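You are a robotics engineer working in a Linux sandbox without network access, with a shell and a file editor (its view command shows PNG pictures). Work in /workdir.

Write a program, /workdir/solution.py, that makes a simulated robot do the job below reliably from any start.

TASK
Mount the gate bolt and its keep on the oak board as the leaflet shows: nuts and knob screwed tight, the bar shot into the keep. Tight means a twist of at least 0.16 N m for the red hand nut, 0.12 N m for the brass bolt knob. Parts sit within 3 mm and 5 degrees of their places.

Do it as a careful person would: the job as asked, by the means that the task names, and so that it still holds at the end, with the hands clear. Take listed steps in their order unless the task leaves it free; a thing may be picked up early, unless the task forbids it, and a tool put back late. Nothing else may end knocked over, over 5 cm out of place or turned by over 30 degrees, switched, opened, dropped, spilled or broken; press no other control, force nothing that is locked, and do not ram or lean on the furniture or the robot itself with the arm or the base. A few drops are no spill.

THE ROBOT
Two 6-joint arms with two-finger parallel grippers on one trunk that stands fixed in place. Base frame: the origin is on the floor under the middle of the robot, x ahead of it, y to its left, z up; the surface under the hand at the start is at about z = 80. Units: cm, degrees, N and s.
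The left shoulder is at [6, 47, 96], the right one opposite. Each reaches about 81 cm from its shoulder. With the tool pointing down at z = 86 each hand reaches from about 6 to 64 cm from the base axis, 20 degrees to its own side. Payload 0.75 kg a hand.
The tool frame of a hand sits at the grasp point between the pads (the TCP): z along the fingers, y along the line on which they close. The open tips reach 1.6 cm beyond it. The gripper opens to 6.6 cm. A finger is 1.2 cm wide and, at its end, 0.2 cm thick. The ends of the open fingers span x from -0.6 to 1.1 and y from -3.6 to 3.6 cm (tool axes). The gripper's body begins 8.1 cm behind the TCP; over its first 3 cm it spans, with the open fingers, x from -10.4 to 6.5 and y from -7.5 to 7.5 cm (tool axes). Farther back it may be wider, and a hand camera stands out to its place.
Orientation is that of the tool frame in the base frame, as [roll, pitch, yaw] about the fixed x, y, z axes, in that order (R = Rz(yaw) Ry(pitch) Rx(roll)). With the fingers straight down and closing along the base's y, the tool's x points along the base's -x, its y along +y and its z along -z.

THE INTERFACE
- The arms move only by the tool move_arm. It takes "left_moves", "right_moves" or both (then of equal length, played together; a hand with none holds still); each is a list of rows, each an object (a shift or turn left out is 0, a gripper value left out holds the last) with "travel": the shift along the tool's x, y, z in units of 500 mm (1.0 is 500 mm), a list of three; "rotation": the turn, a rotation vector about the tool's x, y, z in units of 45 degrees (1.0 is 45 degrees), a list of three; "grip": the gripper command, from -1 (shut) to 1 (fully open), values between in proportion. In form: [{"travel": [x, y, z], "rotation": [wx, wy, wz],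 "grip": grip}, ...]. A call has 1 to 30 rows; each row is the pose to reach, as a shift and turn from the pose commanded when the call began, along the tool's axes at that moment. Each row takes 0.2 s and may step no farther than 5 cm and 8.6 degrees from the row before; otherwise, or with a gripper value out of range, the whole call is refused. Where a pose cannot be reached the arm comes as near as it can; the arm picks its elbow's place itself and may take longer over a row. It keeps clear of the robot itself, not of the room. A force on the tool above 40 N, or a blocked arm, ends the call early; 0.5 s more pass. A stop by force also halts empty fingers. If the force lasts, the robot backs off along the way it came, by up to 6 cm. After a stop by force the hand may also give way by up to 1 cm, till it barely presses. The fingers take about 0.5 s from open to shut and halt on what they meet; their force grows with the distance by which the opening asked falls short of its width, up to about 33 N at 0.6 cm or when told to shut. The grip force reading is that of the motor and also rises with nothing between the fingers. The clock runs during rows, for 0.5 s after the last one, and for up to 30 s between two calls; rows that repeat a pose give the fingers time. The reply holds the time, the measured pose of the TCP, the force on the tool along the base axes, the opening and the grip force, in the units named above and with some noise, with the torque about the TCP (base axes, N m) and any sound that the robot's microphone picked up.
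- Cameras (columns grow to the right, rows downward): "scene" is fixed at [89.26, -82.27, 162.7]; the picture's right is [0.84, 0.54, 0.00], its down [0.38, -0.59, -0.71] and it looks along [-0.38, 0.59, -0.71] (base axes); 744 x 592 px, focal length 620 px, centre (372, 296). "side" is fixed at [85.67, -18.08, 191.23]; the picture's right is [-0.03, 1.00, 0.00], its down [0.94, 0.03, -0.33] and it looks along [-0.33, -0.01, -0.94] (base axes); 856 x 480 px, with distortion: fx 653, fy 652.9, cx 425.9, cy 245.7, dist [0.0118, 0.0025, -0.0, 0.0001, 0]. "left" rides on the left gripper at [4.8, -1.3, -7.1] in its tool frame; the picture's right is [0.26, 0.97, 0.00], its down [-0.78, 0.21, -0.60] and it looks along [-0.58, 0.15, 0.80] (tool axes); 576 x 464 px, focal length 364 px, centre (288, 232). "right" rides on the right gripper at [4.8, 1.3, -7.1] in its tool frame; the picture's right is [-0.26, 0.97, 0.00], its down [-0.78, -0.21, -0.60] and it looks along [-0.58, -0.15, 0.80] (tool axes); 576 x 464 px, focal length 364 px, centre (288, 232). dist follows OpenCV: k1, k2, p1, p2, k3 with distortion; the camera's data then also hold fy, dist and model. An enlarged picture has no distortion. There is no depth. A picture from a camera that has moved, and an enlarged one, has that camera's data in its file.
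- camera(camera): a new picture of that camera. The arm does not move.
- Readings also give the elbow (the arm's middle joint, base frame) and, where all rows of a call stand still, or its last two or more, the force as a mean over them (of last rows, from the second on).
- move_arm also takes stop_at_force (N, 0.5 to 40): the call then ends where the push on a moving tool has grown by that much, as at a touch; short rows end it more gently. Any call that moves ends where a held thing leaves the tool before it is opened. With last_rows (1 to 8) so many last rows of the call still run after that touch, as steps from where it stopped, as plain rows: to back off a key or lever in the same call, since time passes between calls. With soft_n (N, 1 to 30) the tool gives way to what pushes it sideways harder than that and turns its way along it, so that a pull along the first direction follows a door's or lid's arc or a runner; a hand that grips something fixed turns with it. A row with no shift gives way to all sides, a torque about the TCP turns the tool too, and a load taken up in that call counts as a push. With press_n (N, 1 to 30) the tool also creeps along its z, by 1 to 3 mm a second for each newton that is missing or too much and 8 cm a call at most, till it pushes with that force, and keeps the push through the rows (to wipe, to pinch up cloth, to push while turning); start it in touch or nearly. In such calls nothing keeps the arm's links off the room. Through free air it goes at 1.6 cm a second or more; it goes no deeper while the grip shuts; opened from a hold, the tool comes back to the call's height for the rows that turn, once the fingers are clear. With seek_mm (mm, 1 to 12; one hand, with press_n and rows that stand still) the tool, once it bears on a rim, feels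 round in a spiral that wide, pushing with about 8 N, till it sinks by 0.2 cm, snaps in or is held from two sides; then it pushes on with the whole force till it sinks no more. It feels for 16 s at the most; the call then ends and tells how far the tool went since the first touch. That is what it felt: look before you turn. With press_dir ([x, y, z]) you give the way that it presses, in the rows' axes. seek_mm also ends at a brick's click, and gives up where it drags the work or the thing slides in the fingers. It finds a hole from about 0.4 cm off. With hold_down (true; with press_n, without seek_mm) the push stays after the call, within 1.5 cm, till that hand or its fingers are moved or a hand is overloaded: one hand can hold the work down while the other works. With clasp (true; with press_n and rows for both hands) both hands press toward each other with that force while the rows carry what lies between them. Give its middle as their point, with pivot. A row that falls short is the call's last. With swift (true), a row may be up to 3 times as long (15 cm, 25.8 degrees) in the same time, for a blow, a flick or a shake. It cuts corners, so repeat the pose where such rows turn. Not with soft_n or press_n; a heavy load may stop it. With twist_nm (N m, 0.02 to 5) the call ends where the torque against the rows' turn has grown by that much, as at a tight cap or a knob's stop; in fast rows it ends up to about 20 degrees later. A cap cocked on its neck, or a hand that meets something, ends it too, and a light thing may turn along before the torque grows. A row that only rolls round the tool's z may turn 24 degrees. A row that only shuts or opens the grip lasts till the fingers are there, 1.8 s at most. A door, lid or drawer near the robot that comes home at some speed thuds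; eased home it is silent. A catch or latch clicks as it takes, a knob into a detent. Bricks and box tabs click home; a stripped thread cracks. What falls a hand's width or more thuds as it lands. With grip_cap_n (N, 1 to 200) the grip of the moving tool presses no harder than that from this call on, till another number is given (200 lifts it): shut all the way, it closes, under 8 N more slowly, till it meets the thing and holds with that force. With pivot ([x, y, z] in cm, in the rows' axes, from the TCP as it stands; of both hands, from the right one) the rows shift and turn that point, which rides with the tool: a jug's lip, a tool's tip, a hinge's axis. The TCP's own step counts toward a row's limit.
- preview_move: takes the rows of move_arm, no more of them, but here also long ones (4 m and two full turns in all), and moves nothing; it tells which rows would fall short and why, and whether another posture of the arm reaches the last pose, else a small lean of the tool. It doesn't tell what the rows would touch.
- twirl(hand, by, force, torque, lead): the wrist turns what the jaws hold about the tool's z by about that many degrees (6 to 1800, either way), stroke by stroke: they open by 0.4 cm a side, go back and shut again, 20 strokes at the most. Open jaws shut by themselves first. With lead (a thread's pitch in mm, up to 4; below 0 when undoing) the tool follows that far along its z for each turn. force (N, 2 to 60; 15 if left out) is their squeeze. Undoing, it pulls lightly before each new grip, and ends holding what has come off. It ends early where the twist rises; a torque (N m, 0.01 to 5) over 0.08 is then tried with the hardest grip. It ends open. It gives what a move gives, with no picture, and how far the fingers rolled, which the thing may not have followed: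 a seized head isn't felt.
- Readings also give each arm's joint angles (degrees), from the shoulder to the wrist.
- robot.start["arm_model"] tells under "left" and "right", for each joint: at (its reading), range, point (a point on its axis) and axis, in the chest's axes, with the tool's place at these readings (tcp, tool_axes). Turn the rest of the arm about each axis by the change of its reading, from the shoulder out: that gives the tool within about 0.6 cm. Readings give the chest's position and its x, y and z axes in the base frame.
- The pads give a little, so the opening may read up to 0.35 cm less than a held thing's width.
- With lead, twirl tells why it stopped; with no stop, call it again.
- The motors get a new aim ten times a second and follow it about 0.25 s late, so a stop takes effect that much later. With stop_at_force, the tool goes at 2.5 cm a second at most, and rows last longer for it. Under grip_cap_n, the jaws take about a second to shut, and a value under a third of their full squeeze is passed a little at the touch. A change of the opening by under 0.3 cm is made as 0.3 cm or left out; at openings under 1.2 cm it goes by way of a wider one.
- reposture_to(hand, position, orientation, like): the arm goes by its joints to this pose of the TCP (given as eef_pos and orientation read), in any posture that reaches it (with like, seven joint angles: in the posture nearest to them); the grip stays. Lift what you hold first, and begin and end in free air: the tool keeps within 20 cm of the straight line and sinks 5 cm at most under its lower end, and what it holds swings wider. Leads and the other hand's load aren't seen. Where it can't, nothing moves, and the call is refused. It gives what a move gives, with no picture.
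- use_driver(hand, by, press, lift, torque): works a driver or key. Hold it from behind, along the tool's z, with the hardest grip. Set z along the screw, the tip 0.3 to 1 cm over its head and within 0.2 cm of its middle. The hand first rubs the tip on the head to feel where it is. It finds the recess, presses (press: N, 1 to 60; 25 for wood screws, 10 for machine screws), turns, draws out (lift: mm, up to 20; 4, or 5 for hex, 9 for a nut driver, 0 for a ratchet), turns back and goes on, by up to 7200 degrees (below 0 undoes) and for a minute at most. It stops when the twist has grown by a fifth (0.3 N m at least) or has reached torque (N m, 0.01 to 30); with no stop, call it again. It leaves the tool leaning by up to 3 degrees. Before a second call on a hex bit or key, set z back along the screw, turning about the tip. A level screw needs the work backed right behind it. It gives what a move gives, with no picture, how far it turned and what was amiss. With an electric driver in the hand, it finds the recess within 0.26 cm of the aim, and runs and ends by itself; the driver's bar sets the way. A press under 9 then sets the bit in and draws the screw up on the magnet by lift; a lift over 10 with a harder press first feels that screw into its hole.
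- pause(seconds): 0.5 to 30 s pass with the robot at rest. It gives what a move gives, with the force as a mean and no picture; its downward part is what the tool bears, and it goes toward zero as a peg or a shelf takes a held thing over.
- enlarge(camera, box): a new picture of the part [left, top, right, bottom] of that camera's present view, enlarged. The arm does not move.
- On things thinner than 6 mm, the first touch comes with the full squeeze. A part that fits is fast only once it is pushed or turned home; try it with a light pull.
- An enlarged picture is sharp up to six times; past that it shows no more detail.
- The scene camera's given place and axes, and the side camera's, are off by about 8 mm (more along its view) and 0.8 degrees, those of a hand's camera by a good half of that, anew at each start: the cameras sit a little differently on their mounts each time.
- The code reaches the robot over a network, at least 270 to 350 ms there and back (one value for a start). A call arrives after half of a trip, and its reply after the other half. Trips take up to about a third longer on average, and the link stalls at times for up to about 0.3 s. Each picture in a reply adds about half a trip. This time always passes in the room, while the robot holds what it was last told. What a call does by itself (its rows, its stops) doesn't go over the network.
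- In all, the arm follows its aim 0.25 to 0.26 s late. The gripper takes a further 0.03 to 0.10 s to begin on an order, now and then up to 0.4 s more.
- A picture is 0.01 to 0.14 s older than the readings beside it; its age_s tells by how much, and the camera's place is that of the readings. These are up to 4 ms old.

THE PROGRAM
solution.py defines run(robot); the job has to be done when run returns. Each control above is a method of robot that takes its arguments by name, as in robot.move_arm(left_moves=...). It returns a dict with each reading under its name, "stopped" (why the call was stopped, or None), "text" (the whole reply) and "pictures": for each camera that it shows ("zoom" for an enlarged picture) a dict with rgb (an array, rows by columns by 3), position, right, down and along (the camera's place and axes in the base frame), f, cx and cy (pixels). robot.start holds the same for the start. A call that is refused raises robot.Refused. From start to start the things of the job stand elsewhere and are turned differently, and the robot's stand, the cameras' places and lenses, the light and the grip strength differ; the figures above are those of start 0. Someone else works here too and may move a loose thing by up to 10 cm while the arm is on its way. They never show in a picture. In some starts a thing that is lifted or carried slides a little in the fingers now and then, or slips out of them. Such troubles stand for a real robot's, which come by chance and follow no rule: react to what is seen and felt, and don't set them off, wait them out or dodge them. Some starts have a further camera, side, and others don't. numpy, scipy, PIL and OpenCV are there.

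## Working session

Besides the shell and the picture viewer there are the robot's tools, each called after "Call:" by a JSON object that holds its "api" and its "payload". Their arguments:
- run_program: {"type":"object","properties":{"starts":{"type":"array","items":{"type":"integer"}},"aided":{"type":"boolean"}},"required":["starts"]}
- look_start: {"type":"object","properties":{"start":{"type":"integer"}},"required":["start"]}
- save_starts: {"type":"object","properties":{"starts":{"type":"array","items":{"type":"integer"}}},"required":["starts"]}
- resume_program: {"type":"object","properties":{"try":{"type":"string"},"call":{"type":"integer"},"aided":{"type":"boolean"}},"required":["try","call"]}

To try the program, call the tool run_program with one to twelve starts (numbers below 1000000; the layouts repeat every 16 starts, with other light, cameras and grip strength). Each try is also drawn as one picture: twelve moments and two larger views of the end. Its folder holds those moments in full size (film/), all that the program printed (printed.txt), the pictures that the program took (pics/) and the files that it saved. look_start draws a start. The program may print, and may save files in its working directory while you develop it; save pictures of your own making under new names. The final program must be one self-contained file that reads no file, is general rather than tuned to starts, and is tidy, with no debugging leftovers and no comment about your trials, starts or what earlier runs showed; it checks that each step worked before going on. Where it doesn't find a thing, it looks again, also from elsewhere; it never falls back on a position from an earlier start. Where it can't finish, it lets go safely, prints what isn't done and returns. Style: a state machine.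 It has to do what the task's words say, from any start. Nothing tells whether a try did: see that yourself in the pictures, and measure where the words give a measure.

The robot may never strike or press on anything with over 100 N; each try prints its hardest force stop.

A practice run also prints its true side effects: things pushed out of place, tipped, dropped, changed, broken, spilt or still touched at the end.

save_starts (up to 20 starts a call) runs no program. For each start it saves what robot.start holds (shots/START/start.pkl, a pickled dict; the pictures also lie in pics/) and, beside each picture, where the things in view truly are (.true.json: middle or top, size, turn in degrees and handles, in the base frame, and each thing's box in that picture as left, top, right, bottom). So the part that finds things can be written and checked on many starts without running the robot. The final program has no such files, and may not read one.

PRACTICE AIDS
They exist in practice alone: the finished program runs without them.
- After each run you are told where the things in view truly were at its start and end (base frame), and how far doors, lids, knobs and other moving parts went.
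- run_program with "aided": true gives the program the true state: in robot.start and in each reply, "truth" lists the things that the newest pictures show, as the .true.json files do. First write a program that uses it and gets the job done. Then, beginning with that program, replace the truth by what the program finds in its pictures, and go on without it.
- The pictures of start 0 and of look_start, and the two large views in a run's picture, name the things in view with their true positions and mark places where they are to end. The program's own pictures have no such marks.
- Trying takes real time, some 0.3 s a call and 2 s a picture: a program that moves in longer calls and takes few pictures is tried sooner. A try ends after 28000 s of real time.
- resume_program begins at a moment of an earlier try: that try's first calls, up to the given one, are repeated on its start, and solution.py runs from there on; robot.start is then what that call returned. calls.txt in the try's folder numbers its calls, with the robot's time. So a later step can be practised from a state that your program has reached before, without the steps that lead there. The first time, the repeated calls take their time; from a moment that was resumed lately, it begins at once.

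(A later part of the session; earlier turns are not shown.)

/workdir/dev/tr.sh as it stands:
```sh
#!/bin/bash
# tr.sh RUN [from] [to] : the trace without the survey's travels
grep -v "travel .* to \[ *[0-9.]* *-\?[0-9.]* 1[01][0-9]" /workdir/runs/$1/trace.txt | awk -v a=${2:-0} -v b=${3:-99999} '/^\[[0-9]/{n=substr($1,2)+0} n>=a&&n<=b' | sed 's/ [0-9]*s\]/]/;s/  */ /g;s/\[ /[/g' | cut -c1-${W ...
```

```bash
cd /workdir; cat solution.py; ls runs | tail -5; wc -l dev/src/*.py
```

```text
import sys;sys.path.insert(0,'/workdir/dev')
from dev import *
def prep(job,R):job.state=State.INSERT;job.setbacks=0
run=runner(resume=('030_start32',540),until=lambda job:job.setbacks>=1, prepare=prep,limit=2600)
030_start39
031_start32
032_start32
033_start32
034_start32
   152 dev/src/10_geo.py
   349 dev/src/20_shape.py
   278 dev/src/30_arm.py
    89 dev/src/40_calib.py
   327 dev/src/50_find.py
   344 dev/src/60_plan.py
   283 dev/src/70_hands.py
   428 dev/src/80_job.py
  2250 total
```

```bash
cd /workdir; cat dev/src/80_job.py
```

```text
# ---------------------------------------------------------------- the job

class State(Enum):
    CALIBRATE = auto()
    SURVEY = auto()
    PLAN = auto()
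    PICK = auto()
    RELAY = auto()
    HAND_OVER = auto()
    SEAT = auto()
    CHECK = auto()
    SCREW = auto()
    TIGHTEN = auto()
    INSERT = auto()
    SHOOT = auto()
    INSPECT = auto()
    RECOVER = auto()
    GIVE_UP = auto()
    DONE = auto()


def around(xy, radius, heights):
    return np.array([[xy[0] + x, xy[1] + y, z] for x in (-radius, radius) for y in (-radius, radius) for z in heights])


class Job:
    """Each state is a method of the same name that returns the next state."""

    SETBACKS = 7  # allowed for each step
    RUNNING_GRIP = 22.0

    def __init__(self, robot):
        self.bench = Bench()
        self.hands = Hands(robot, self.bench)
        self.state, self.todo, self.step = State.CALIBRATE, list(STEPS), STEPS[0]
        self.arm = self.choice = None
        self.surveys = self.setbacks = self.plans = self.strokes = self.inspections = 0

    def advance(self):
        try:
            self.state = getattr(self, self.state.name.lower())()
        except Setback as setback:
            print(f"{self.step.name}, {self.state.name.lower()}: {setback}")
            self.setbacks += 1
            self.state = State.RECOVER if self.setbacks <= self.SETBACKS else State.GIVE_UP

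    def planner(self, step=None):
        return Planner(self.bench, self.hands.arms, step or self.step)

    def finish_step(self):
        print(f"{self.step.name}: done")
        self.todo.remove(self.step)
        self.setbacks = self.plans = self.strokes = 0
        return State.PLAN

    def marks(self):
        """Points on the oak board that show where the present part has to go."""
        kind, place = self.step.kind, self.step.place
        if kind is BAR:
            return np.vstack([around((REAR_GUIDE + 0.5, 0), 1.0, (SHEET, GUIDE_TOP)), around((REAR_GUIDE + 1, 0), 3, [0])])
        if kind is KNOB:
            return around(self.bench.mounted["bar"].T[:2, 3], 0.6, [BAR_Z + 0.65])
        studs = {PLATE: STUDS[:2], KEEP: [STUDS[2], (KEEP_X, 2)], NUT: [place[:2, 3]]}[kind]
        return np.vstack([around(xy, 0.35, (SHEET, STUD_TOP)) for xy in studs])

    def calibrate(self):
        return self.survey(calibrate=True)

    def survey(self, calibrate=False):
        calibrate = calibrate or any(arm.mount is arm.given_mount for arm in self.hands.arms)
        self.surveys += 1
        views, matches = self.hands.look_round(self.surveys - 1, calibrate)
        if matches < 40:
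            raise Setback("too little of the table is seen to check the arms against")
        missed = self.bench.survey(views, [step.kind for step in self.todo if step.name not in self.bench.mounted])
        if OAK in missed:
            raise Setback("the oak board is not found")
        return State.PLAN

    def plan(self):
        if not self.todo:
            return State.INSPECT
        self.step, self.plans = self.todo[0], self.plans + 1
        if self.plans > 12:
            self.plans = 0
            raise Setback("no headway")
        if self.step.name in self.bench.mounted:
            return State.SHOOT if self.step.kind is BAR else State.SCREW
        things = [thing for thing in self.bench.loose if thing.kind is self.step.kind]
        self.choice = self.planner().fetch(things)
        if not self.choice:
            raise Setback(f"the {self.step.kind.name} is {'out of reach' if things else 'not found'}")
        self.arm = self.choice.arm
        return State.PICK

    def pick(self):
        arm, pick, thing, kind = self.arm, self.choice, self.choice.thing, self.step.kind
        self.hands.park(self.hands.other(arm))
        self.hands.travel(arm, thing.T @ pick.T @ shift(0, 0, -HOVER))
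        view, planned = arm.look(thing.corners, 2.5), thing.T @ pick.T
        ground = shift(*thing.middle[:2], max(TABLE, thing.corners[:, 2].min() - 0.4))
        T, share = identify(kind, [thing.T] + [ground @ rest for rest in kind.rests if kind is NUT], [view])
        if share < 0.85 * kind.sure:
            raise Setback(f"the {kind.name} is not where it was")
        thing.T = levelled(kind, alike(kind, T, thing.T))
        if kind is BAR and hole_depth(thing.T, [view]) < UNSEEN:
            thing.T = hole_up(thing.T, [view])
        change = difference(thing.T @ pick.T @ shift(PAD), planned @ shift(PAD))
        if np.linalg.norm(change[:3]) > 1.2 or np.linalg.norm(change[3:]) > 7:
            return State.PLAN
        arm.jaws(pick.grip.opening)
        self.hands.grasp(arm, thing, pick, view, lying=True)
        self.bench.loose.remove(thing)
        arm.slide_to(shift(0, 0, HOVER / 2) @ arm.T, 0.8)
        self.hands.sight_held(arm)
        if pick.spot is not None:
            return State.RELAY
        return State.HAND_OVER if pick.grip.use == GIVE else State.INSERT if kind is BAR else State.SEAT

    def relay(self):
        self.hands.set_down(self.arm, self.choice.spot)
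        return State.PLAN

    def offer(self, giver, taker):
        """Holds the part out to the other hand, which looks at it; returns it, the way to take it and the picture."""
        kind = self.step.kind
        _, meeting = self.planner().meeting(giver, inv(giver.held.T), giver.grip.opening)
        if not meeting:
            raise Setback("the hands cannot meet")
        place, take = meeting
        self.hands.park(taker)
        self.hands.travel(giver, place @ inv(giver.held.T))
        self.hands.sight_held(giver)
        thing = Thing(kind, giver.load)
        self.hands.travel(taker, thing.T @ take.T @ shift(0, 0, -HOVER))
        view = taker.look(thing.corners, 2.0)
        T, share = examine(kind, thing.T, [view])
        if share < 0.7 * kind.sure:
            raise Setback(f"the {kind.name} is not seen in the other hand")
        thing.T = alike(kind, T, thing.T)
        return thing, take, view

    def hand_over(self):
        giver, taker, kind = self.arm, self.hands.other(self.arm), self.step.kind
        faces = [giver.held.T @ turn(roll * X) for roll in ((0, 180, 90, -90) if kind is BAR else (0,))]
        for giver.held.T in [T for T in faces if kind is not BAR or T[2, 2] > -0.5]:
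            thing, take, view = self.offer(giver, taker)
            if kind is not BAR or hole_depth(thing.T, [view]) >= UNSEEN:
                break
        else:
            raise Setback("the bar's hole is not seen")
        taker.jaws(take.grip.opening)
        self.hands.grasp(taker, thing, take, view, lying=False)
        self.hands.let_go(giver, 1.8, HOVER)
        self.hands.park(giver)
        self.hands.sight_held(taker)
        self.arm = taker
        return State.INSERT if kind is BAR else State.SEAT

    def place_of(self, step):
        """Where a part belongs on the oak board, as the parts under it really lie."""
        return shift(*self.bench.mounted["bar"].T[:2, 3], step.place[2, 3]) if step.kind is KNOB else step.place

    def arc(self, arm):
        first, last = self.planner().arc(arm, GRIPS[self.step.kind][0])
        if first - last < 30:
            raise Setback("there is no room to turn the hand")
        return first, last

    def seat(self):
        arm, step, bench, hands = self.arm, self.step, self.bench, self.hands
        if step.thread:
            first, last = self.arc(arm)
            spin = turn((first - angle_about(Z, GRIPS[step.kind][0].T[:3, 0], inv(arm.held.T)[:3, 0]) - 3) * Z)
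        else:
            spin = self.planner().mounting(arm, inv(arm.held.T), arm.grip.opening)[1]
        for aside in (0 * X, 0 * X, 0.15 * X, -0.15 * X, 0.15 * Y, -0.15 * Y):
            T = bench.oak.T @ self.place_of(step) @ spin @ inv(arm.held.T)
            hands.travel(arm, hands.vantage(arm, T, apply(bench.oak.T, self.marks())))
            views = hands.sight_oak(arm, self.marks())
            if step.kind is KNOB:
                bench.refit("bar", views, (0.3, 0.05, 0.01, 0.01, 0.01, 0.2), CLOSE_SPANS)
            hands.sight_marks(views, self.marks())
            arm.slide_to(bench.oak.T @ self.place_of(step) @ shift(0, 0, step.entry + 0.8) @ spin @ inv(arm.held.T))
            hands.sight_held(arm)
            hands.sight_marks(hands.glance(arm, self.marks()), self.marks())
            goal = bench.oak.T @ self.place_of(step) @ shift(aside) @ spin
            sunk = hands.lower(arm, goal, step.entry, step.entry - step.thread if step.thread else 0.5)
            if step.thread and angle(arm.load[:3, 2], Z) < 5:
                T = pose(swing(arm.load[:3, 2], Z) @ arm.load[:3, :3], arm.load[:3, 3])
                hands.wind(arm, T, first - last - 8, 0.25 if sunk else 0.45)
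            if hands.is_fast(arm, self.marks()) if step.thread else sunk and hands.is_down(arm, goal):
                break
            arm.slide_to(shift(0, 0, goal[2, 3] + step.entry + 1 - arm.load[2, 3]) @ arm.T, 0.5, learn=False)
        else:
            raise Setback(f"the {step.kind.name} does not go on")
        if step.thread:
            bench.mounted[step.name] = Thing(step.kind, self.place_of(step) @ shift(0, 0, step.thread - PITCH))
            arm.held = None
            return State.SCREW
        if step.kind is PLATE:
            self.make_room(arm)
        hands.let_go(arm, 1.0)
        return State.CHECK

    def check(self):
        """Looks whether the plate or the keep lies flat on its studs."""
        step, bench = self.step, self.bench
        part = bench.mounted[step.name] = Thing(step.kind, step.place)
        try:
            views = self.hands.sight_oak(self.arm, part.corners, step.name)
            self.hands.sight_marks(views, self.marks(), step.name)
            share = bench.refit(step.name, views, (0.3, 0.3, 0.5, 3, 3, 2), CLOSE_SPANS)
        finally:
            del bench.mounted[step.name]
        off = difference(part.T, step.place)
        if share < 0.8 * step.kind.sure or np.linalg.norm(off[:3]) > 0.45 or np.linalg.norm(off[3:]) > 5:
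            raise Setback(f"the {step.kind.name} does not lie in its place")
        bench.mounted[step.name] = Thing(step.kind, step.place)
        return self.finish_step()

    def make_room(self, arm):
        """Draws the oak board a little away from the leaflet if a hand could hardly turn the keep's nut there."""
        oak, was = self.bench.oak, self.bench.oak.T
        for distance in (0, 1.5, 2.0, 2.5):
            oak.T = was @ shift(-distance, 0, 0)
            first, last = self.planner(STEPS[4]).arc(self.hands.arms[0], GRIPS[NUT][0])
            if first - last >= 150:
                break
        if distance:
            arm.slide_to(shift(oak.T[:3, 3] - was[:3, 3]) @ arm.T, 0.3, learn=False)

    def regrip(self, spin, force):
        """Takes hold of the part that is being screwed, at that spin of the hand; returns the part's pose."""
        arm, step, bench, hands, grip = self.arm, self.step, self.bench, self.hands, GRIPS[self.step.kind][0]
        part = bench.mounted[step.name]

        def place():
            return bench.oak.T @ shift(part.T[:3, 3]) @ turn(spin * Z)

        far = np.linalg.norm(arm.miss(place() @ grip.T, PAD)[:3]) > 1.5
        arm.held = None
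        arm.jaws(grip.opening)
        arm.realign()
        if far:
            hands.travel(arm, place() @ grip.T @ shift(0, 0, -3))
        else:
            arm.roll(arm.joints_for(place() @ grip.T)[5] - arm.q[5])
        views = hands.sight_oak(arm, part.corners, step.name)
        if bench.refit(step.name, views, (0.1, 0.1, 0.3, 0.5, 0.5, 0.01), CLOSE_SPANS[1:]) < 0.8 * step.kind.sure:
            del bench.mounted[step.name]
            raise Setback(f"the {step.kind.name} is not on its thread")
        hands.close_in(arm, place() @ grip.T, grip, force)
        return place()

    def screw(self):
        step = self.step
        if self.arm.opening:
            arcs = [(self.planner().arc(arm, GRIPS[step.kind][0]), arm) for arm in self.hands.arms]
            self.arm = max(arcs, key=lambda found: found[0][0] - found[0][1] + 60 * (found[1] is self.arm))[1]
            self.hands.park(self.hands.other(self.arm))
        first, last = self.arc(self.arm)
        T = self.regrip(first, self.RUNNING_GRIP)
        self.strokes += (first - last) / 360
        if self.strokes > step.thread / PITCH + 5:
            self.strokes = 0
            raise Setback(f"the {step.kind.name} does not get tight")
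        tight = self.hands.wind(self.arm, T, first - last - 5, 0.15)
        part = self.bench.mounted[step.name]
        part.T = shift(0, 0, 0 if tight else -PITCH * (first - last) / 360) @ part.T
        return State.TIGHTEN if tight else State.SCREW

    def tighten(self):
        step, arm = self.step, self.arm
        first, last = self.arc(arm)
        T, turned = self.regrip(first, 200), 0
        while arm.twist < step.torque:
            turned += 2.5 if arm.twist > 0.06 else 5
            if turned > min(45, first - last):
                return State.SCREW
            arm.follow([arm.joints_for(T @ shift(0, 0, -0.35) @ turn(-turned * Z) @ GRIPS[step.kind][0].T)], False)
        height = self.bench.mounted[step.name].T[2, 3] - step.place[2, 3]
        self.hands.let_go(arm)
        if height > 0.3:
            raise Setback(f"the {step.kind.name} is tight but stands {height:.1f} cm too high")
        return self.finish_step()

    def channel(self, x, lift=0.06):
        """The bar's pose in the guides with its middle at x on the oak board."""
        return self.bench.on_oak("bolt plate").T @ shift(x - PLATE_X, 0, BAR_Z + lift)

    def bar_x(self, arm):
        return (inv(self.bench.oak.T) @ arm.load)[0, 3]

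    def feed(self, arm, gate):
        """Takes the held bar's nose into a guide; if it pushes the board along instead, it is aimed otherwise."""
        nose = apply(arm.held.T, 8.5 * X)
        for tilt in (0 * Y, 0 * Y, 0.5 * Z - Y, Y - 0.5 * Z, -Z, Z):
            arm.slide_to(self.channel(gate - 0.7) @ inv(arm.held.T), 0.5, learn=gate == GATES[0])
            self.hands.watch_bar(arm)
            T, along = self.channel(gate - 0.4) @ turn(2 * tilt) @ inv(arm.held.T), self.bench.oak.T[:3, 0]
            arm.settle(T, nose, along, 0.06, 0.25)
            arm.slide_to(shift(1.5 * along) @ T, 0.2, learn=False)
            self.hands.watch_bar(arm)
            if self.bar_x(arm) > gate + 0.6:
                return
        arm.slide_to(self.channel(gate - 1.5) @ inv(arm.held.T), 0.5)
        raise Setback("the bar does not go into the guide")

    def push(self, arm):
        """Slides the held bar on as far as the hand can go with it."""
        self.hands.align_scene(arm)
        end = self.planner().farthest(arm, inv(arm.held.T), arm.grip.width, self.bar_x(arm))
        for gate in GATES[GATES + 0.6 > self.bar_x(arm)]:
            if end < gate + 1.1:
                end = min(end, gate - 0.5)
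                break
            self.feed(arm, gate)
        for x in np.linspace(self.bar_x(arm), end, 2 + int(max(0, end - self.bar_x(arm)) / 2.5))[1:]:
            arm.slide_to(self.channel(x) @ inv(arm.held.T), 0.4, learn=False)
            self.hands.watch_bar(arm)
            if self.bar_x(arm) < x - 1:
                break

    def insert(self):
        arm, bench, hands = self.arm, self.bench, self.hands
        arm.held.T = alike(BAR, arm.held.T, inv(arm.grip.T))
        T = self.channel(BAR_BALANCED - 1) @ inv(arm.held.T)
        hands.travel(arm, hands.vantage(arm, T, apply(bench.oak.T, self.marks()), (4.5, 6)))
        hands.sight_oak(arm, self.marks())
        arm.slide_to(shift(0, 0, 3.5) @ self.channel(BAR_START - 0.8) @ inv(arm.held.T))
        hands.sight_held(arm)
        arm.slide_to(self.channel(BAR_START - 0.8) @ inv(arm.held.T), 0.8)
        hands.sight_held(arm)
        self.push(arm)
        if self.bar_x(arm) < BAR_BALANCED - 2:
            arm.slide_to(self.channel(BAR_START - 0.5) @ inv(arm.held.T), 0.5)
            raise Setback("the hand cannot take the bar far enough")
        bench.mounted["bar"] = Thing(BAR, shift(self.bar_x(arm), 0, BAR_Z))
        hands.let_go(arm)
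        return State.SHOOT

    def sight_bar(self, arm):
        bar = self.bench.mounted["bar"]
        views = self.hands.sight_oak(arm, apply(bar.T, [[-8.5, 0, 0], [1, 0, 0]]), "bar")
        if self.bench.refit("bar", views, (0.5, 0.1, 0.1, 0.1, 2, 1), (0.8,) + CLOSE_SPANS) < 0.8 * BAR.sure:
            del self.bench.mounted["bar"]
            raise Setback("the bar is not in the guides")
        return bar.T[0, 3]

    def shoot(self):
        bench, hands, bar = self.bench, self.hands, self.bench.mounted["bar"]
        self.strokes += 1
        if self.strokes > 7:
            self.strokes = 0
            raise Setback("the bar does not go home")
        x = bar.T[0, 3]
        pick = self.planner().pushing(BAR_ENDS, x) if x < BAR_X - 3.5 else None
        pick = pick or self.planner().pushing(BAR_NUDGES, x)
        if not pick:
            raise Setback("the bar's end is out of reach")
        arm, grip = pick.arm, pick.grip
        self.arm = arm
        hands.park(hands.other(arm))
        arm.jaws(arm.WIDEST)
        hands.travel(arm, bench.on_oak("bar").T @ grip.T @ shift(0, 0, -3.5))
        if self.sight_bar(arm) < BAR_X - 0.12:
            T = bench.on_oak("bar").T
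            arm.jaws(grip.opening)
            if grip.width:
                hands.close_in(arm, T @ grip.T, grip)
                arm.held, arm.grip = Thing(BAR, inv(arm.T) @ T), grip
                self.push(arm)
                bar.T = shift(self.bar_x(arm), 0, BAR_Z)
                hands.let_go(arm)
            else:
                P = placed(grip.T, hand_balls(0.0, arm.sign, FINE))
                slack = -8.5 - P[np.abs(P[:, 2]) < 0.55, 0].max()
                arm.slide_to(T @ shift(slack - 0.5, 0, 0) @ grip.T, 0.8)
                arm.settle(T @ shift(slack - 0.4, 0, 0) @ grip.T, PAD, T[:3, 0], 0.08)
                arm.slide_to(self.channel(min(BAR_X, max(bar.T[0, 3], GATES[2]) + 1.8) + slack, 0) @ grip.T, 0.25)
                bar.T = shift((inv(bench.oak.T) @ arm.T @ inv(grip.T))[0, 3] - slack, 0, BAR_Z)
                arm.slide_to(shift(-0.5 * T[:3, 0]) @ arm.T)
                arm.jaws(arm.WIDEST)
                hands.back_off(arm, 3.5)
            self.sight_bar(arm)
        return self.finish_step() if bar.T[0, 3] > BAR_X - 0.18 else State.SHOOT

    def inspect(self):
        for arm in self.hands.arms:
            self.hands.park(arm)
        return State.DONE

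    def free_hands(self):
        """Gets both hands clear of the work, and sets down what they hold."""
        for arm in self.hands.arms:
            holding = arm.held and self.step.name not in self.bench.mounted and arm.width > 0.5
            if not holding:
                self.hands.let_go(arm, 1.0 * (arm.opening < 0.1), 4.0 * (arm.T[2, 3] < TABLE + 20))
        for arm in self.hands.arms:
            if arm.held:
                self.hands.park(self.hands.other(arm))
                arm.slide_to(shift(0, 0, 2) @ arm.T)
                thing, grip = Thing(arm.held.kind, arm.load), replace(arm.grip, T=inv(arm.held.T))
                pick = self.planner().relay(thing, [Pick(arm, thing, np.eye(4), grip)], self.hands.room(arm), False)[1]
                self.hands.set_down(arm, pick.spot)

    def recover(self):
        self.free_hands()
        return State.SURVEY

    def give_up(self):
        try:
            self.free_hands()
            for arm in self.hands.arms:
                self.hands.park(arm)
        except Setback as setback:
            print(f"could not clear the hands: {setback}")
        print("not done:", ", ".join(step.name for step in self.todo))
        return State.DONE


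def run(robot):
    job = Job(robot)
    while job.state is not State.DONE:
        job.advance()
```

Call:
{"api": "resume_program", "payload": {"try": "030_start32", "call": 540}}

```text
start 32: the program ran to its end; ended at 1341 s after 88 calls; force stops 0; side effects: gb bolt is still touched; picture: runs/035_start32/film.png
truly, at the start (base frame, cm): bolt plate middle [40.2, 26.5, 82.7], turned -90.0 degrees; bolt keep middle [30.4, 26.0, 81.9], turned 18.0 degrees; square steel bar middle [50.3, 22.1, 80.6], turned -74.0 degrees; red hand nut middle [32.4, 15.9, 82.3], turned 136.0 degrees; red hand nut middle [37.8, -1.9, 81.4], turned -179.0 degrees; red hand nut middle [43.6, 11.9, 82.3], turned 64.0 degrees; brass bolt knob middle [50.4, 9.4, 81.2], turned 22.0 degrees; oak sample board middle [40.0, -15.0, 82.4], turned -90.0 degrees; gate bolt parts board middle [37.2, 17.5, 80.9], turned -90.0 degrees; twenty-two millimetre spanner middle [53.8, -3.9, 80.4], turned -88.0 degrees; blue padlock shackle middle [62.5, 22.5, 80.6], slid to 0.95 (shut 0.0, open 0.9); blue padlock middle [66.3, 24.2, 80.9], turned -65.0 degrees; small padlock shackle middle [69.6, -13.2, 85.2], slid to 0.8 (shut 0.0, open 0.8); twenty-four millimetre spanner middle [54.6, -31.5, 80.5], turned 91.0 degrees; blue padlock key middle [68.2, 25.1, 80.9], turned -65.0 degrees; small padlock middle [69.6, -13.2, 81.6], turned 145.0 degrees
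truly, at the end (base frame, cm): bolt plate middle [36.6, -11.2, 85.0], turned 85.0 degrees; bolt keep middle [35.9, -19.9, 85.5], turned -95.0 degrees; square steel bar middle [37.1, -6.4, 84.8], turned -92.0 degrees; red hand nut middle [33.9, -19.7, 86.2], turned -98.0 degrees; red hand nut middle [38.7, -10.4, 85.7], turned 60.0 degrees; red hand nut middle [34.5, -12.0, 85.8], turned -97.0 degrees; brass bolt knob middle [50.4, 9.4, 81.2], turned 22.0 degrees; oak sample board middle [36.4, -13.4, 82.9], turned -95.0 degrees; gate bolt parts board middle [37.2, 17.5, 80.9], turned -90.0 degrees; twenty-two millimetre spanner middle [53.8, -3.9, 80.4], turned -88.0 degrees; blue padlock shackle middle [62.5, 22.5, 80.6], slid to 0.95 (shut 0.0, open 0.9); small padlock shackle middle [69.6, -13.2, 85.2], slid to 0.8 (shut 0.0, open 0.8); small padlock middle [69.6, -13.2, 81.6], turned 145.0 degrees; twenty-four millimetre spanner middle [54.6, -31.5, 80.5], turned 91.0 degrees; blue padlock middle [66.3, 24.2, 80.9], turned -65.0 degrees; blue padlock key middle [68.2, 25.1, 80.9], turned -65.0 degrees
truly, parts that move: blue padlock shackle slides from 0 (shut) to 9 (open) mm: 9.5 at the start, 9.5 to 9.5 on the way, 9.5 at the end; small padlock shackle slides from 0 (shut) to 8 (open) mm: 8 at the start, 8 to 8 on the way, 8 at the end; big padlock shackle slides from 0 (shut) to 11 (open) mm: 10.5 at the start, 10.5 to 10.5 on the way, 10.5 at the end; vice jaw slides from 0 (shut) to 80 (open) mm: -0 at the start, -0 to -0 on the way, -0 at the end
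[628] bar, shoot: the bar does not go into the guide
end 1341s todo 2
```

```bash
cd /workdir; cat dev/src/70_hands.py
```

```text
# ---------------------------------------------------------------- handling

# Where each hand looks from: x, y to its own side, z, yaw to its own side, lean.
OUTLOOKS = [(17, 24, 112, 0, 0), (18, 4, 111, -10, 0), (31, 2, 107, -20, 0), (30, 12, 107, 55, 0), (40, 8, 105, 0, 12),
            (42, 22, 110, 0, 8), (30, 18, 111, 0, 0), (40, 35, 110, 0, 8), (26, 36, 112, 20, 0)]
CLOSE_SPANS = 0.5, 0.35, 0.25, 0.16, 0.1


class Hands:
    """Both arms at work over the bench."""

    def __init__(self, robot, bench):
        self.robot, self.bench, self.arms = robot, bench, [Arm(robot, side) for side in ("right", "left")]
        self.scene = View(robot.start["pictures"]["scene"])

    def other(self, arm):
        return self.arms[1 - self.arms.index(arm)]

    def room(self, arm, but=None, clutter=()):
        other = self.other(arm)
        held = Thing(other.held.kind, other.load).boxes if other.held else []
        return Room([*self.bench.boxes(but), *held, *clutter], other.bulk(other.q, other.width))

    def travel(self, arm, T):
        """Swings the arm to a pose, rising on the way as far as it takes to clear all things."""
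        arm.realign()
        room, t = self.room(arm, clutter=self.bench.clutter()), np.linspace(0, 1, 25)[:, None]
        line = arm.q + t * (arm.joints_for(T) - arm.q)
        hump = np.sin(np.pi / 2 * np.minimum(1, 4 * np.minimum(t, 1 - t))) * [0, -1, 0, 0, 1, 0]
        P = arm.held.corners if arm.held else PAD[None]
        load = np.vstack([np.c_[P.mean(0) + k * (P - P.mean(0)), np.zeros(len(P))] for k in (1, 0.6, 0.2)])
        way = t[:, 0] * (np.linalg.norm(T[:3, 3] - arm.T[:3, 3]) + np.ptp(line[:, 5]) / 8)
        routes = []
        for rise in (0, 3, 6, 10, 15, 22):
            route = np.clip(line + rise * hump, arm.chain.low + 0.5, arm.chain.high - 0.5)
            gaps = np.array([room.gaps(np.vstack([arm.bulk(q, arm.width), placed(arm.chain.forward(q), load)])).min()
                             for q in route])
            needed = np.minimum(2.5, np.minimum(gaps[0] + 0.3 * way, gaps[-1] + 0.3 * way[::-1]) - 0.3)
            routes.append(((needed - gaps).max(), route))
            if routes[-1][0] <= 0:
                break
        path = arm.paced(min(routes, key=lambda r: r[0])[1], 2.4 if arm.held else 3.2)
        arm.follow(path + path[-1:])

    def park(self, arm):
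        T = pointing_down((15, 30 * arm.sign, 113))
        if np.linalg.norm(arm.miss(T)) > 8:
            self.travel(arm, T)

    def look_round(self, variation, calibrate=False):
        """Pictures of the whole bench from both hands; each variation looks from other places."""
        views, k = [], variation % 4
        for arm in self.arms:
            self.park(arm)
        for arm in self.arms:
            if arm.opening < arm.WIDEST:
                arm.jaws(arm.WIDEST)
            for i, (x, y, z, yaw, lean) in enumerate(OUTLOOKS[:9 if arm.sign > 0 or variation else 7]):
                y, z, yaw = y + (0, 3, 1, 5)[k], z - (0, 1, 4, 2)[k], yaw + (0, 20, -20, 40)[k]
                self.travel(arm, pose(rot(-lean * Y), (x, y * arm.sign, z)) @ pointing_down((0, 0, 0), yaw * arm.sign))
                if calibrate and i >= 2 and arm.mount is arm.given_mount:
                    measure_mount(arm)
                views.append(arm.look())
            self.park(arm)
        for view in views:
            view.arm.mask_fingers(view)
        return views, min(measure_joints(self.arms, views))

    def cover_load(self, arm, view):
        for part in arm.held.boxes if arm.held else []:
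            signs = ROD_CORNERS if arm.held.kind in ROUND else BOX_CORNERS
            view.cover(corners([part], view.T @ inv(arm.mount), signs), 0.008 * view.f)
        return view

    def vantage(self, arm, T, points, heights=(3, 5)):
        """A pose near T from which the camera sees these points past the fingers and what they hold."""
        room, lens, options = self.room(arm), arm.lens, []
        across = unit(T[:3, 1] * [1, 1, 0])
        for x, y, z in itertools.product((0, -2.5, 2.5, 5), (0, -4, 4, -7, 7), heights):
            A = shift(x * np.cross(across, -Z) + y * across + z * Z) @ T
            lens.T, lens.width = A @ arm.mount, arm.width
            arm.mask_fingers(lens)
            hidden = 1 - self.cover_load(arm, lens).shows(points).mean()
            options.append((10 * hidden + 0.3 * np.linalg.norm([x, y, z]), A))
        return cheapest([cost for cost, _ in options], lambda i: (
            options[i][0] + 0.3 * strain(arm, options[i][1], arm.width, room, 0.0), options[i][1]))[1]

    def glance(self, arm, points):
        """The hand's whole view, and an enlarged one of these points on the oak board."""
        return [self.cover_load(arm, view) for view in (arm.look(), arm.look(apply(self.bench.oak.T, points), 1.5))]

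    def sight_oak(self, arm, points, but=None):
        """Measures the oak board's pose, most exactly near these points on it; returns the pictures.
        Its height and its level are changed only as far as the pictures plainly show them."""
        oak, views = self.bench.oak, self.glance(arm, points)
        sights, frame = [(self.bench.assembly(but), view) for view in views], shift(np.mean(points, 0))
        level = pose(swing(oak.T[:3, 2], Z) @ oak.T[:3, :3], apply(oak.T, frame[:3, 3])) @ inv(frame)
        firm, loose = (1, 1, 0.01, 0.06, 0.06, 3), (1, 1, 0.3, 0.6, 0.6, 3)
        fits = [fit(sights, oak.T, sigma, spans, level, frame)
                for sigma in (firm, loose) for spans in (CLOSE_SPANS, (1.2, 0.8) + CLOSE_SPANS)]
        T, share = surest(fits[:2] + [(T, share - 0.04) for T, share in fits[2:]])
        if share < 0.4:
            raise Setback("the oak board is not where it was")
        oak.T = T
        return views

    def sight_marks(self, views, marks, but=None):
        """Shifts the oak board's pose a little, until it is where the pictures show it: as a whole, and then
        what lies close to these marks."""
        oak, sigma, frame = self.bench.oak, (0.12, 0.12, 0.01, 0.01, 0.01, 0.8), shift(np.mean(marks, 0))
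        for near in (None, marks):
            sights = [(self.bench.assembly(but, near), view) for view in views]
            T, share = fit(sights, oak.T, sigma, CLOSE_SPANS[1:] + (0.07,), frame=frame)
            if share > 0.4:
                oak.T = T

    def sight_held(self, arm):
        """Measures how the part sits in the fingers."""
        held = arm.held
        if abs(arm.width - arm.grip.width + 0.12) > 0.33:
            raise Setback(f"the {arm.side} hand has no proper hold on the {held.kind.name}")
        view = arm.look(apply(arm.T, held.corners))
        view.T, frame = arm.mount, inv(held.T) @ shift(PAD)
        shape = held.kind.detailed if arm.grip.use == MOUNT else held.kind.shape
        sigma, last = (0.4, 0.08, 0.3, 4 if arm.grip.width > 5 else 1.5, 6, 1.5), held.T
        if held.kind is BAR:  # its shiny faces show too little of their depth and their roll
            sigma, last = (0.3, 0.015, 0.03, 0.05, 0.7, 0.3), gripped(BAR, held.T)

        def from_slip(x=0, z=0, tilt=0):
            T, share = fit([(shape, view)], shift(PAD + [x, 0, z]) @ turn(tilt * Y) @ shift(-PAD) @ last, sigma,
                           CLOSE_SPANS, frame=frame)
            return T, share - 0.08 * bool(x or z or tilt)

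        T, share = from_slip()
        if share < held.kind.sure:
            T, share = surest([(T, share)] + [from_slip(*slip) for slip in
                                              itertools.product((-0.6, 0, 0.6), (0, 0.5), (-14, 0, 14))])
        if share < 0.7 * held.kind.sure:
            raise Setback(f"the {held.kind.name} is not seen in the {arm.side} hand")
        held.T = T
        return view

    def overview(self, arm, shifts):
        """A picture from the fixed camera, and the oak board's pose in it, sought at these shifts from the known."""
        oak, half = self.bench.oak, self.scene.size / 8
        middle = np.clip(self.scene.project(apply(oak.T, -5 * X)), half, self.scene.size - half)
        box = [int(round(v)) for v in np.r_[middle - half, middle + half]]
        view = View(self.robot.enlarge(camera="scene", box=box)["pictures"]["zoom"])
        view.T = self.scene.T
        arm.mask_fingers(view, own=False)
        sights, sigma = [(self.bench.assembly("bar"), view)], (1, 1, 0.01, 0.01, 0.01, 2)
        T, share = surest(fit(sights, oak.T @ shift(*xy, 0), sigma, (1.2, 0.8) + CLOSE_SPANS[:4]) for xy in shifts)
        if share < 0.4:
            raise Setback("the fixed camera does not show the oak board")
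        return view, T

    def align_scene(self, arm):
        """Sets the fixed camera's pose so that it sees the oak board where the arm knows it to be."""
        _, T = self.overview(arm, itertools.product((0, -1.7, 1.7), repeat=2))
        self.scene.T = self.bench.oak.T @ inv(T) @ self.scene.T

    def watch_bar(self, arm):
        """Sets the oak board's pose by the bar in the hand, as the fixed camera shows the two."""
        oak, sigma = self.bench.oak, (0.2, 0.3, 0.01, 0.01, 0.01, 0.5)
        view, oak.T = self.overview(arm, ((0, 0), (1.2, 0)))
        T, share = surest(self.bench.fit_part("bar", BAR, arm.load @ shift(aside * Y), [view], sigma, CLOSE_SPANS[1:])
                          for aside in (0, -0.4, 0.4))
        if share > 0.45:
            oak.T, self.scene.T = (arm.load @ inv(T) @ seen for seen in (oak.T, self.scene.T))

    def close_in(self, arm, T, grip, force=200):
        """Brings the open fingers the last short way to the pose T and shuts them."""
        near = T @ shift(0, 0, -0.8)
        if np.linalg.norm(arm.miss(T, PAD)[:3]) > 1.2:
            arm.slide_to(near, 0.8)
            arm.settle(near, PAD, T[:3, 2], 0.08, 0.4)
        arm.slide_to(T, 0.4, learn=False)
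        if np.linalg.norm(arm.miss(T, PAD)[:3]) > 0.12:
            arm.trim(T, PAD, T[:3, 2], 0.05)
        if np.linalg.norm(arm.miss(T, PAD)[:3]) > 0.4:
            arm.settle(T, PAD, T[:3, 2], 0.2)
        arm.jaws(0, force)
        if abs(arm.width - grip.width + 0.12) > 0.33:
            raise Setback(f"the {arm.side} hand closed to {arm.width:.1f} cm, not on {grip.width:.1f} cm")

    def grasp(self, arm, thing, pick, view, lying):
        """Takes a part of which a first picture has been taken from behind the grip."""
        kind = thing.kind
        arm.slide_to(thing.T @ pick.T @ shift(0, 0, -2.5))
        views = [view, arm.look(thing.corners)]
        T, share = fit([(kind.shape, v) for v in views], thing.T, 0.5 * np.array(kind.sigma), CLOSE_SPANS)
        if share < 0.75 * kind.sure:
            raise Setback(f"the {kind.name} is not where it was")
        thing.T = levelled(kind, alike(kind, T, thing.T)) if lying else alike(kind, T, thing.T)
        target = thing.T @ pick.T
        self.close_in(arm, target, pick.grip)
        arm.held, arm.grip = Thing(kind, gripped(kind, inv(arm.T) @ thing.T)), pick.grip

    def let_go(self, arm, gap=1.4, back=4.0):
        arm.held = None
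        arm.jaws(arm.width + gap)
        self.back_off(arm, back)

    def back_off(self, arm, back):
        """Draws the hand back along the fingers, as far as the arm reaches."""
        for share in (1, 0.6, 0.3):
            T = arm.T @ shift(0, 0, -back * share)
            if arm.chain.solve(T, 1.0) is not None:
                return arm.slide_to(T)

    def set_down(self, arm, spot):
        """Puts the held part down loose; returns it as it then lies."""
        self.travel(arm, shift(0, 0, 3) @ spot @ inv(arm.held.T))
        self.sight_held(arm)
        thing, T = Thing(arm.held.kind, spot), spot @ inv(arm.held.T)
        arm.slide_to(shift(0, 0, 0.6) @ T)
        for depth in (0.25, 0.55):
            arm.slide_to(shift(0, 0, -depth) @ T, 0.3, learn=False)
            if arm.miss(shift(0, 0, -depth) @ T, PAD)[2] < -0.2:
                break
        thing.T = levelled(thing.kind, arm.load)
        self.bench.loose.append(thing)
        self.let_go(arm)

    def lower(self, arm, goal, entry, depth):
        """Lowers the held part over its goal till it is that deep past the entry; true if it is seen to get there.
        If it bears on the rim, it feels round in a spiral."""
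        def at(height, aside=0j):
            return shift(aside.real, aside.imag, height) @ goal @ inv(arm.held.T)

        def sunk():
            self.sight_held(arm)
            return arm.load[2, 3] - goal[2, 3] < entry - 0.4 * depth

        arm.slide_to(at(entry + 0.35), 0.8)
        arm.settle(at(entry + 0.27), arm.held.T[:3, 3], within=0.04, slack=0.15)
        arm.slide_to(at(entry - depth - 0.25), 0.2, learn=False)
        if sunk():
            return True
        if angle(arm.load[:3, 2], Z) > (5 if arm.held.kind in ROUND else 12):
            return False
        turns = np.linspace(0, 3, 27)
        spiral = 0.28 * np.minimum(turns / 2.5, (3 - turns) / 0.5) * np.exp(2j * np.pi * turns)
        heights = entry - np.interp(turns, (0, 2.5, 3), (0.2, 0.35, depth + 0.25))
        arm.follow([arm.joints_for(at(*step)) for step in zip(heights, spiral)], False)
        return sunk()

    def sight_move(self, arm, marks, move, but=None):
        """How much of a move that the hand has just made the oak board has gone along with."""
        oak, frame = self.bench.oak.T, shift(np.mean(marks, 0))
        sights = [(self.bench.assembly(but), view) for view in self.glance(arm, marks)]
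        sigma = np.r_[0.05 + 0.2 * np.abs(move @ oak[:3, :3]), 0.3, 0.3, 0.5]
        T, _ = surest([fit(sights, shift(part * move) @ oak, sigma, CLOSE_SPANS[2:], frame=frame)
                       for part in (0, 0.35, 0.7)])
        return ((T - oak) @ frame)[:3, 3]

    def is_fast(self, arm, marks):
        """Tries the held part with a light pull. The oak board may come up with it, so the pictures have to tell."""
        self.sight_marks(self.glance(arm, marks), marks)
        rest = arm.T
        arm.slide_to(shift(0, 0, 0.9) @ rest, 0.25, learn=False)
        rise = (arm.T - rest)[:3, 3]
        fast = (rise - self.sight_move(arm, marks, rise))[2] < 0.35
        if fast:
            arm.slide_to(rest, 0.3, learn=False)
        return fast

    def is_down(self, arm, goal):
        """Presses the held part lightly onto its goal; true if it is seen to get there."""
        arm.slide_to(shift(0, 0, -0.15) @ goal @ inv(arm.held.T), 0.3, learn=False)
        self.sight_held(arm)
        return arm.load[2, 3] - goal[2, 3] < 0.6

    def wind(self, arm, T, degrees, press):
        """Turns a gripped part, now at T, clockwise by that much; true if it met its seat on the way."""
        G, angles = inv(T) @ arm.T, np.linspace(2, degrees, int(degrees / 8) + 2)
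        for leg in np.array_split(angles, len(angles) // 31 + 1):
            path = [arm.joints_for(T @ shift(0, 0, -press - PITCH * a / 360) @ turn(-a * Z) @ G) for a in leg]
            if arm.follow(path, False, twist_nm=0.07) or arm.twist > 0.13:
                return True
        return False
```

```bash
cd /workdir; W=220 dev/tr.sh 035_start32 | head -120
```

```text
[541] ===== INSERT bar cpu 1
[543] travel left to [32.99 -5.87 90.1 ] lean 22 miss [0.15 -0.2 1.07] q [60. 40. 65. 12. 58. -33.]
[545] sight_oak share 0.74 d[0.22 -0.12 0.03] [0.1 -0.02 -1.35] [40.2 -15.45 83.42] z[-0. 0. 1.] yaw-89.5
[547] sight_held share 0.86 d[-0.01 0.01 0.01] [0.04 -0.41 -0.12] w1.26 nominal [-1.09 0.01 1.72]
[549] sight_held share 0.76 d[-0.01 0.01 0.01] [0.04 -0.03 -0.11] w1.26 nominal [-1.09 0.01 1.71]
[550] align_scene share 0.54 d[0.78 0.16 -0.03] [0.01 -0.01 -0.29] [0.1, 0.1, 0.12, 0.14, 0.22, 0.54, 0.54, 0.54, 0.54]
[552] watch_bar share 0.55 d[-1.24 -0.03 -0.03] [0.01 -0.01 0.01] | share 0.78 d[0.12 0.29 -0. ] [-0. -0. -1.4] [0.78, 0.14, 0.73] rel [-17.22 0.23 0.84] z[0. 0. 1.] yaw-1.3
[553] settle 0.027 miss [0.03 -0.01 0. 0.51 -1.16 0.41]
[555] watch_bar share 0.56 d[-0.02 -0.03 -0.03] [0.01 -0.02 0.01] | share 0.83 d[0.03 0.01 0. ] [-0. -0. -0.13] [0.83, 0.74, 0.8] rel [-15.48 -0.02 0.89] z[0. 0.01 1. ] yaw-0.3
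[555] feed None gate -16.50 x -15.48
[557] watch_bar share 0.56 d[-1.23 -0.03 -0.03] [0.01 -0.02 0.01] | share 0.81 d[0.05 0.43 -0. ] [-0. -0. -0.02] [0.81, 0.81, 0.72] rel [-13.41 0.04 0.94] z[0. 0. 1.] yaw-0.3
[559] watch_bar share 0.57 d[-1.23 -0.03 -0.03] [0.01 -0.02 0.02] | share 0.74 d[-0.11 0.06 0. ] [-0. -0. -0.15] [0.74, 0.73, 0.65] rel [-11.65 0.11 1.04] z[0. 0. 1.] yaw-0.2
[561] watch_bar share 0.58 d[-1.22 -0.03 -0.03] [0.01 -0.02 0.01] | share 0.75 d[-0.03 0.06 0. ] [-0. -0. 0.2] [0.75, 0.74, 0.67] rel [-9.42 0.19 1.14] z[0. -0. 1.] yaw-0.0
[563] watch_bar share 0.58 d[-0.04 -0.03 -0.03] [0.01 -0.01 -0.01] | share 0.75 d[-0.03 0.4 0. ] [-0. -0. 0.09] [0.72, 0.75, 0.67] rel [-7.42 0.23 1.2 ] z[-0. -0. 1.] yaw0.4
[565] ===== SHOOT bar cpu 9
[569] travel right to [39.54 -1.46 88.92] lean 10 miss [0.15 0.33 1.27] q [51. 43. 60. 7. 71. 138.]
[571] sight_oak share 0.67 d[0.03 0.34 -0.01] [-0.21 0.4 -0.52] [40.36 -15.3 83.24] z[-0. 0. 1.] yaw-88.6
[571] refit bar share 0.86 d[0. 0.02 0.18] [-0.01 0.81 1.57] [-7.42 0.02 1.13] z[0.01 0. 1. ] yaw1.6
[575] settle 0.097 miss [-0.09 -0.1 0.35 -0.14 -0.1 -0.01]
[578] close_in miss [0.11 0.11 0.33 0.26 -0.39 0.04] w1.26
[579] align_scene share 0.58 d[1.65 1.34 -0.03] [0.01 -0.02 0.44] [0.12, 0.12, 0.12, 0.22, 0.23, 0.58, 0.58, 0.58, 0.58]
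[581] watch_bar share 0.58 d[-0.03 -0.03 -0.04] [0.01 -0.02 0.01] | share 0.72 d[0.08 0.15 0. ] [-0. -0. -0.69] [0.72, 0.67, 0.65] rel [-7.21 0.17 1.19] z[0. -0. 1.] yaw-0.4
[585] settle 0.203 miss [-0.19 -0.29 -0.05 -0.26 0.15 -0.35]
[587] watch_bar share 0.59 d[-1. -0.23 -0.04] [0.01 -0.02 1.05] | share 0.82 d[0.04 0.05 -0. ] [-0. -0. 0.18] [0.82, 0.82, 0.73] rel [-6.13 0.18 1.2 ] z[0.01 -0. 1. ] yaw-0.6
[589] watch_bar share 0.60 d[-0.03 -0.03 -0.04] [0.01 -0.02 0.01] | share 0.56 d[-0.03 0.44 -0. ] [-0. -0. 0.28] [0.55, 0.56, 0.51] rel [-6.94 0.27 1.31] z[0. -0. 1.] yaw-0.5
[593] settle 0.396 miss [-0.28 -0.07 -0.27 0.11 -0.06 -0.07]
[595] watch_bar share 0.61 d[0.15 -0.31 -0.03] [0.01 -0.02 1.48] | share 0.84 d[0.12 0.32 0. ] [-0. 0. -0.39] [0.77, 0.84, 0.7] rel [-6.17 0.17 1.21] z[0.01 -0. 1. ] yaw-0.9
[597] watch_bar share 0.61 d[-1.37 -0.33 -0.04] [0.01 -0.02 -1.89] | share 0.68 d[0.14 0.23 0. ] [-0. -0. -1.3] [0.63, 0.68, 0.28] rel [-6.07 0.25 1.34] z[-0.01 0.01 1. ] yaw-1.8
[601] settle 0.265 miss [-0.27 0.76 -0.16 -1.22 -0.93 0.51]
[603] watch_bar share 0.62 d[0.02 -0.18 -0.03] [0.01 -0.02 1.06] | share 0.65 d[0.13 0.18 0. ] [-0. 0. 1.39] [0.65, 0.38, 0.58] rel [-5.96 0.41 1.43] z[-0.02 -0.01 1. ] yaw2.3
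[605] watch_bar share 0.54 d[-1.85 -0.71 -0.01] [0. -0.01 -4.42] | share 0.60 d[-0.09 0.11 0. ] [-0. -0. -1.94] [0.54, 0.6, 0.24] rel [-5.88 0.31 1.32] z[-0.02 -0. 1. ] yaw1.8
[609] settle 0.195 miss [-0.13 0.45 -0.16 1.47 -0.71 0.38]
[611] watch_bar share 0.65 d[0.04 -0.58 -0.03] [0. -0.02 -1.01] | share 0.77 d[-0.15 0.13 0. ] [-0. -0. -1.95] [0.68, 0.77, 0.39] rel [-6.44 -0.01 0.98] z[0.04 -0. 1. ] yaw-1.2
[613] watch_bar share 0.46 d[-0.87 -0.62 -0.01] [-0.01 -0. -3.99] | share 0.67 d[-0.1 0.22 0. ] [-0. -0. -1.31] [0.63, 0.67, 0.32] rel [-5.98 0.07 1.08] z[-0.01 0.01 1. ] yaw1.7
[617] settle 0.103 miss [0.08 0.35 0.07 -0.54 -0.36 -0.09]
[619] watch_bar share 0.64 d[0.26 -0.16 -0.03] [0. -0.02 0.56] | share 0.77 d[0.18 0.18 0. ] [-0. 0. 1.68] [0.77, 0.3, 0.73] rel [-6.45 0.16 1.15] z[0.02 -0.01 1. ] yaw-0.3
[621] watch_bar share 0.51 d[-0.71 -0.61 -0.01] [-0. -0. -3.79] | share 0.72 d[-0.01 0.18 0. ] [-0. -0. -1.49] [0.62, 0.72, 0.34] rel [-6.08 0.12 1.13] z[-0. 0. 1.] yaw1.3
[625] settle 0.142 miss [-0.1 0.55 -0.03 -0.33 -0.15 0.12]
[627] watch_bar share 0.65 d[0.29 0.47 -0.03] [0. -0.02 5.53] | share 0.78 d[0.01 0.22 0. ] [-0. 0. 2.] [0.78, 0.25, 0.73] rel [-6.52 0.15 1.15] z[0.02 -0.01 1. ] yaw-0.3
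[628] feed FAIL gate -6.50 x -7.76
[628] PRINT bar, shoot: the bar does not go into the guide
```

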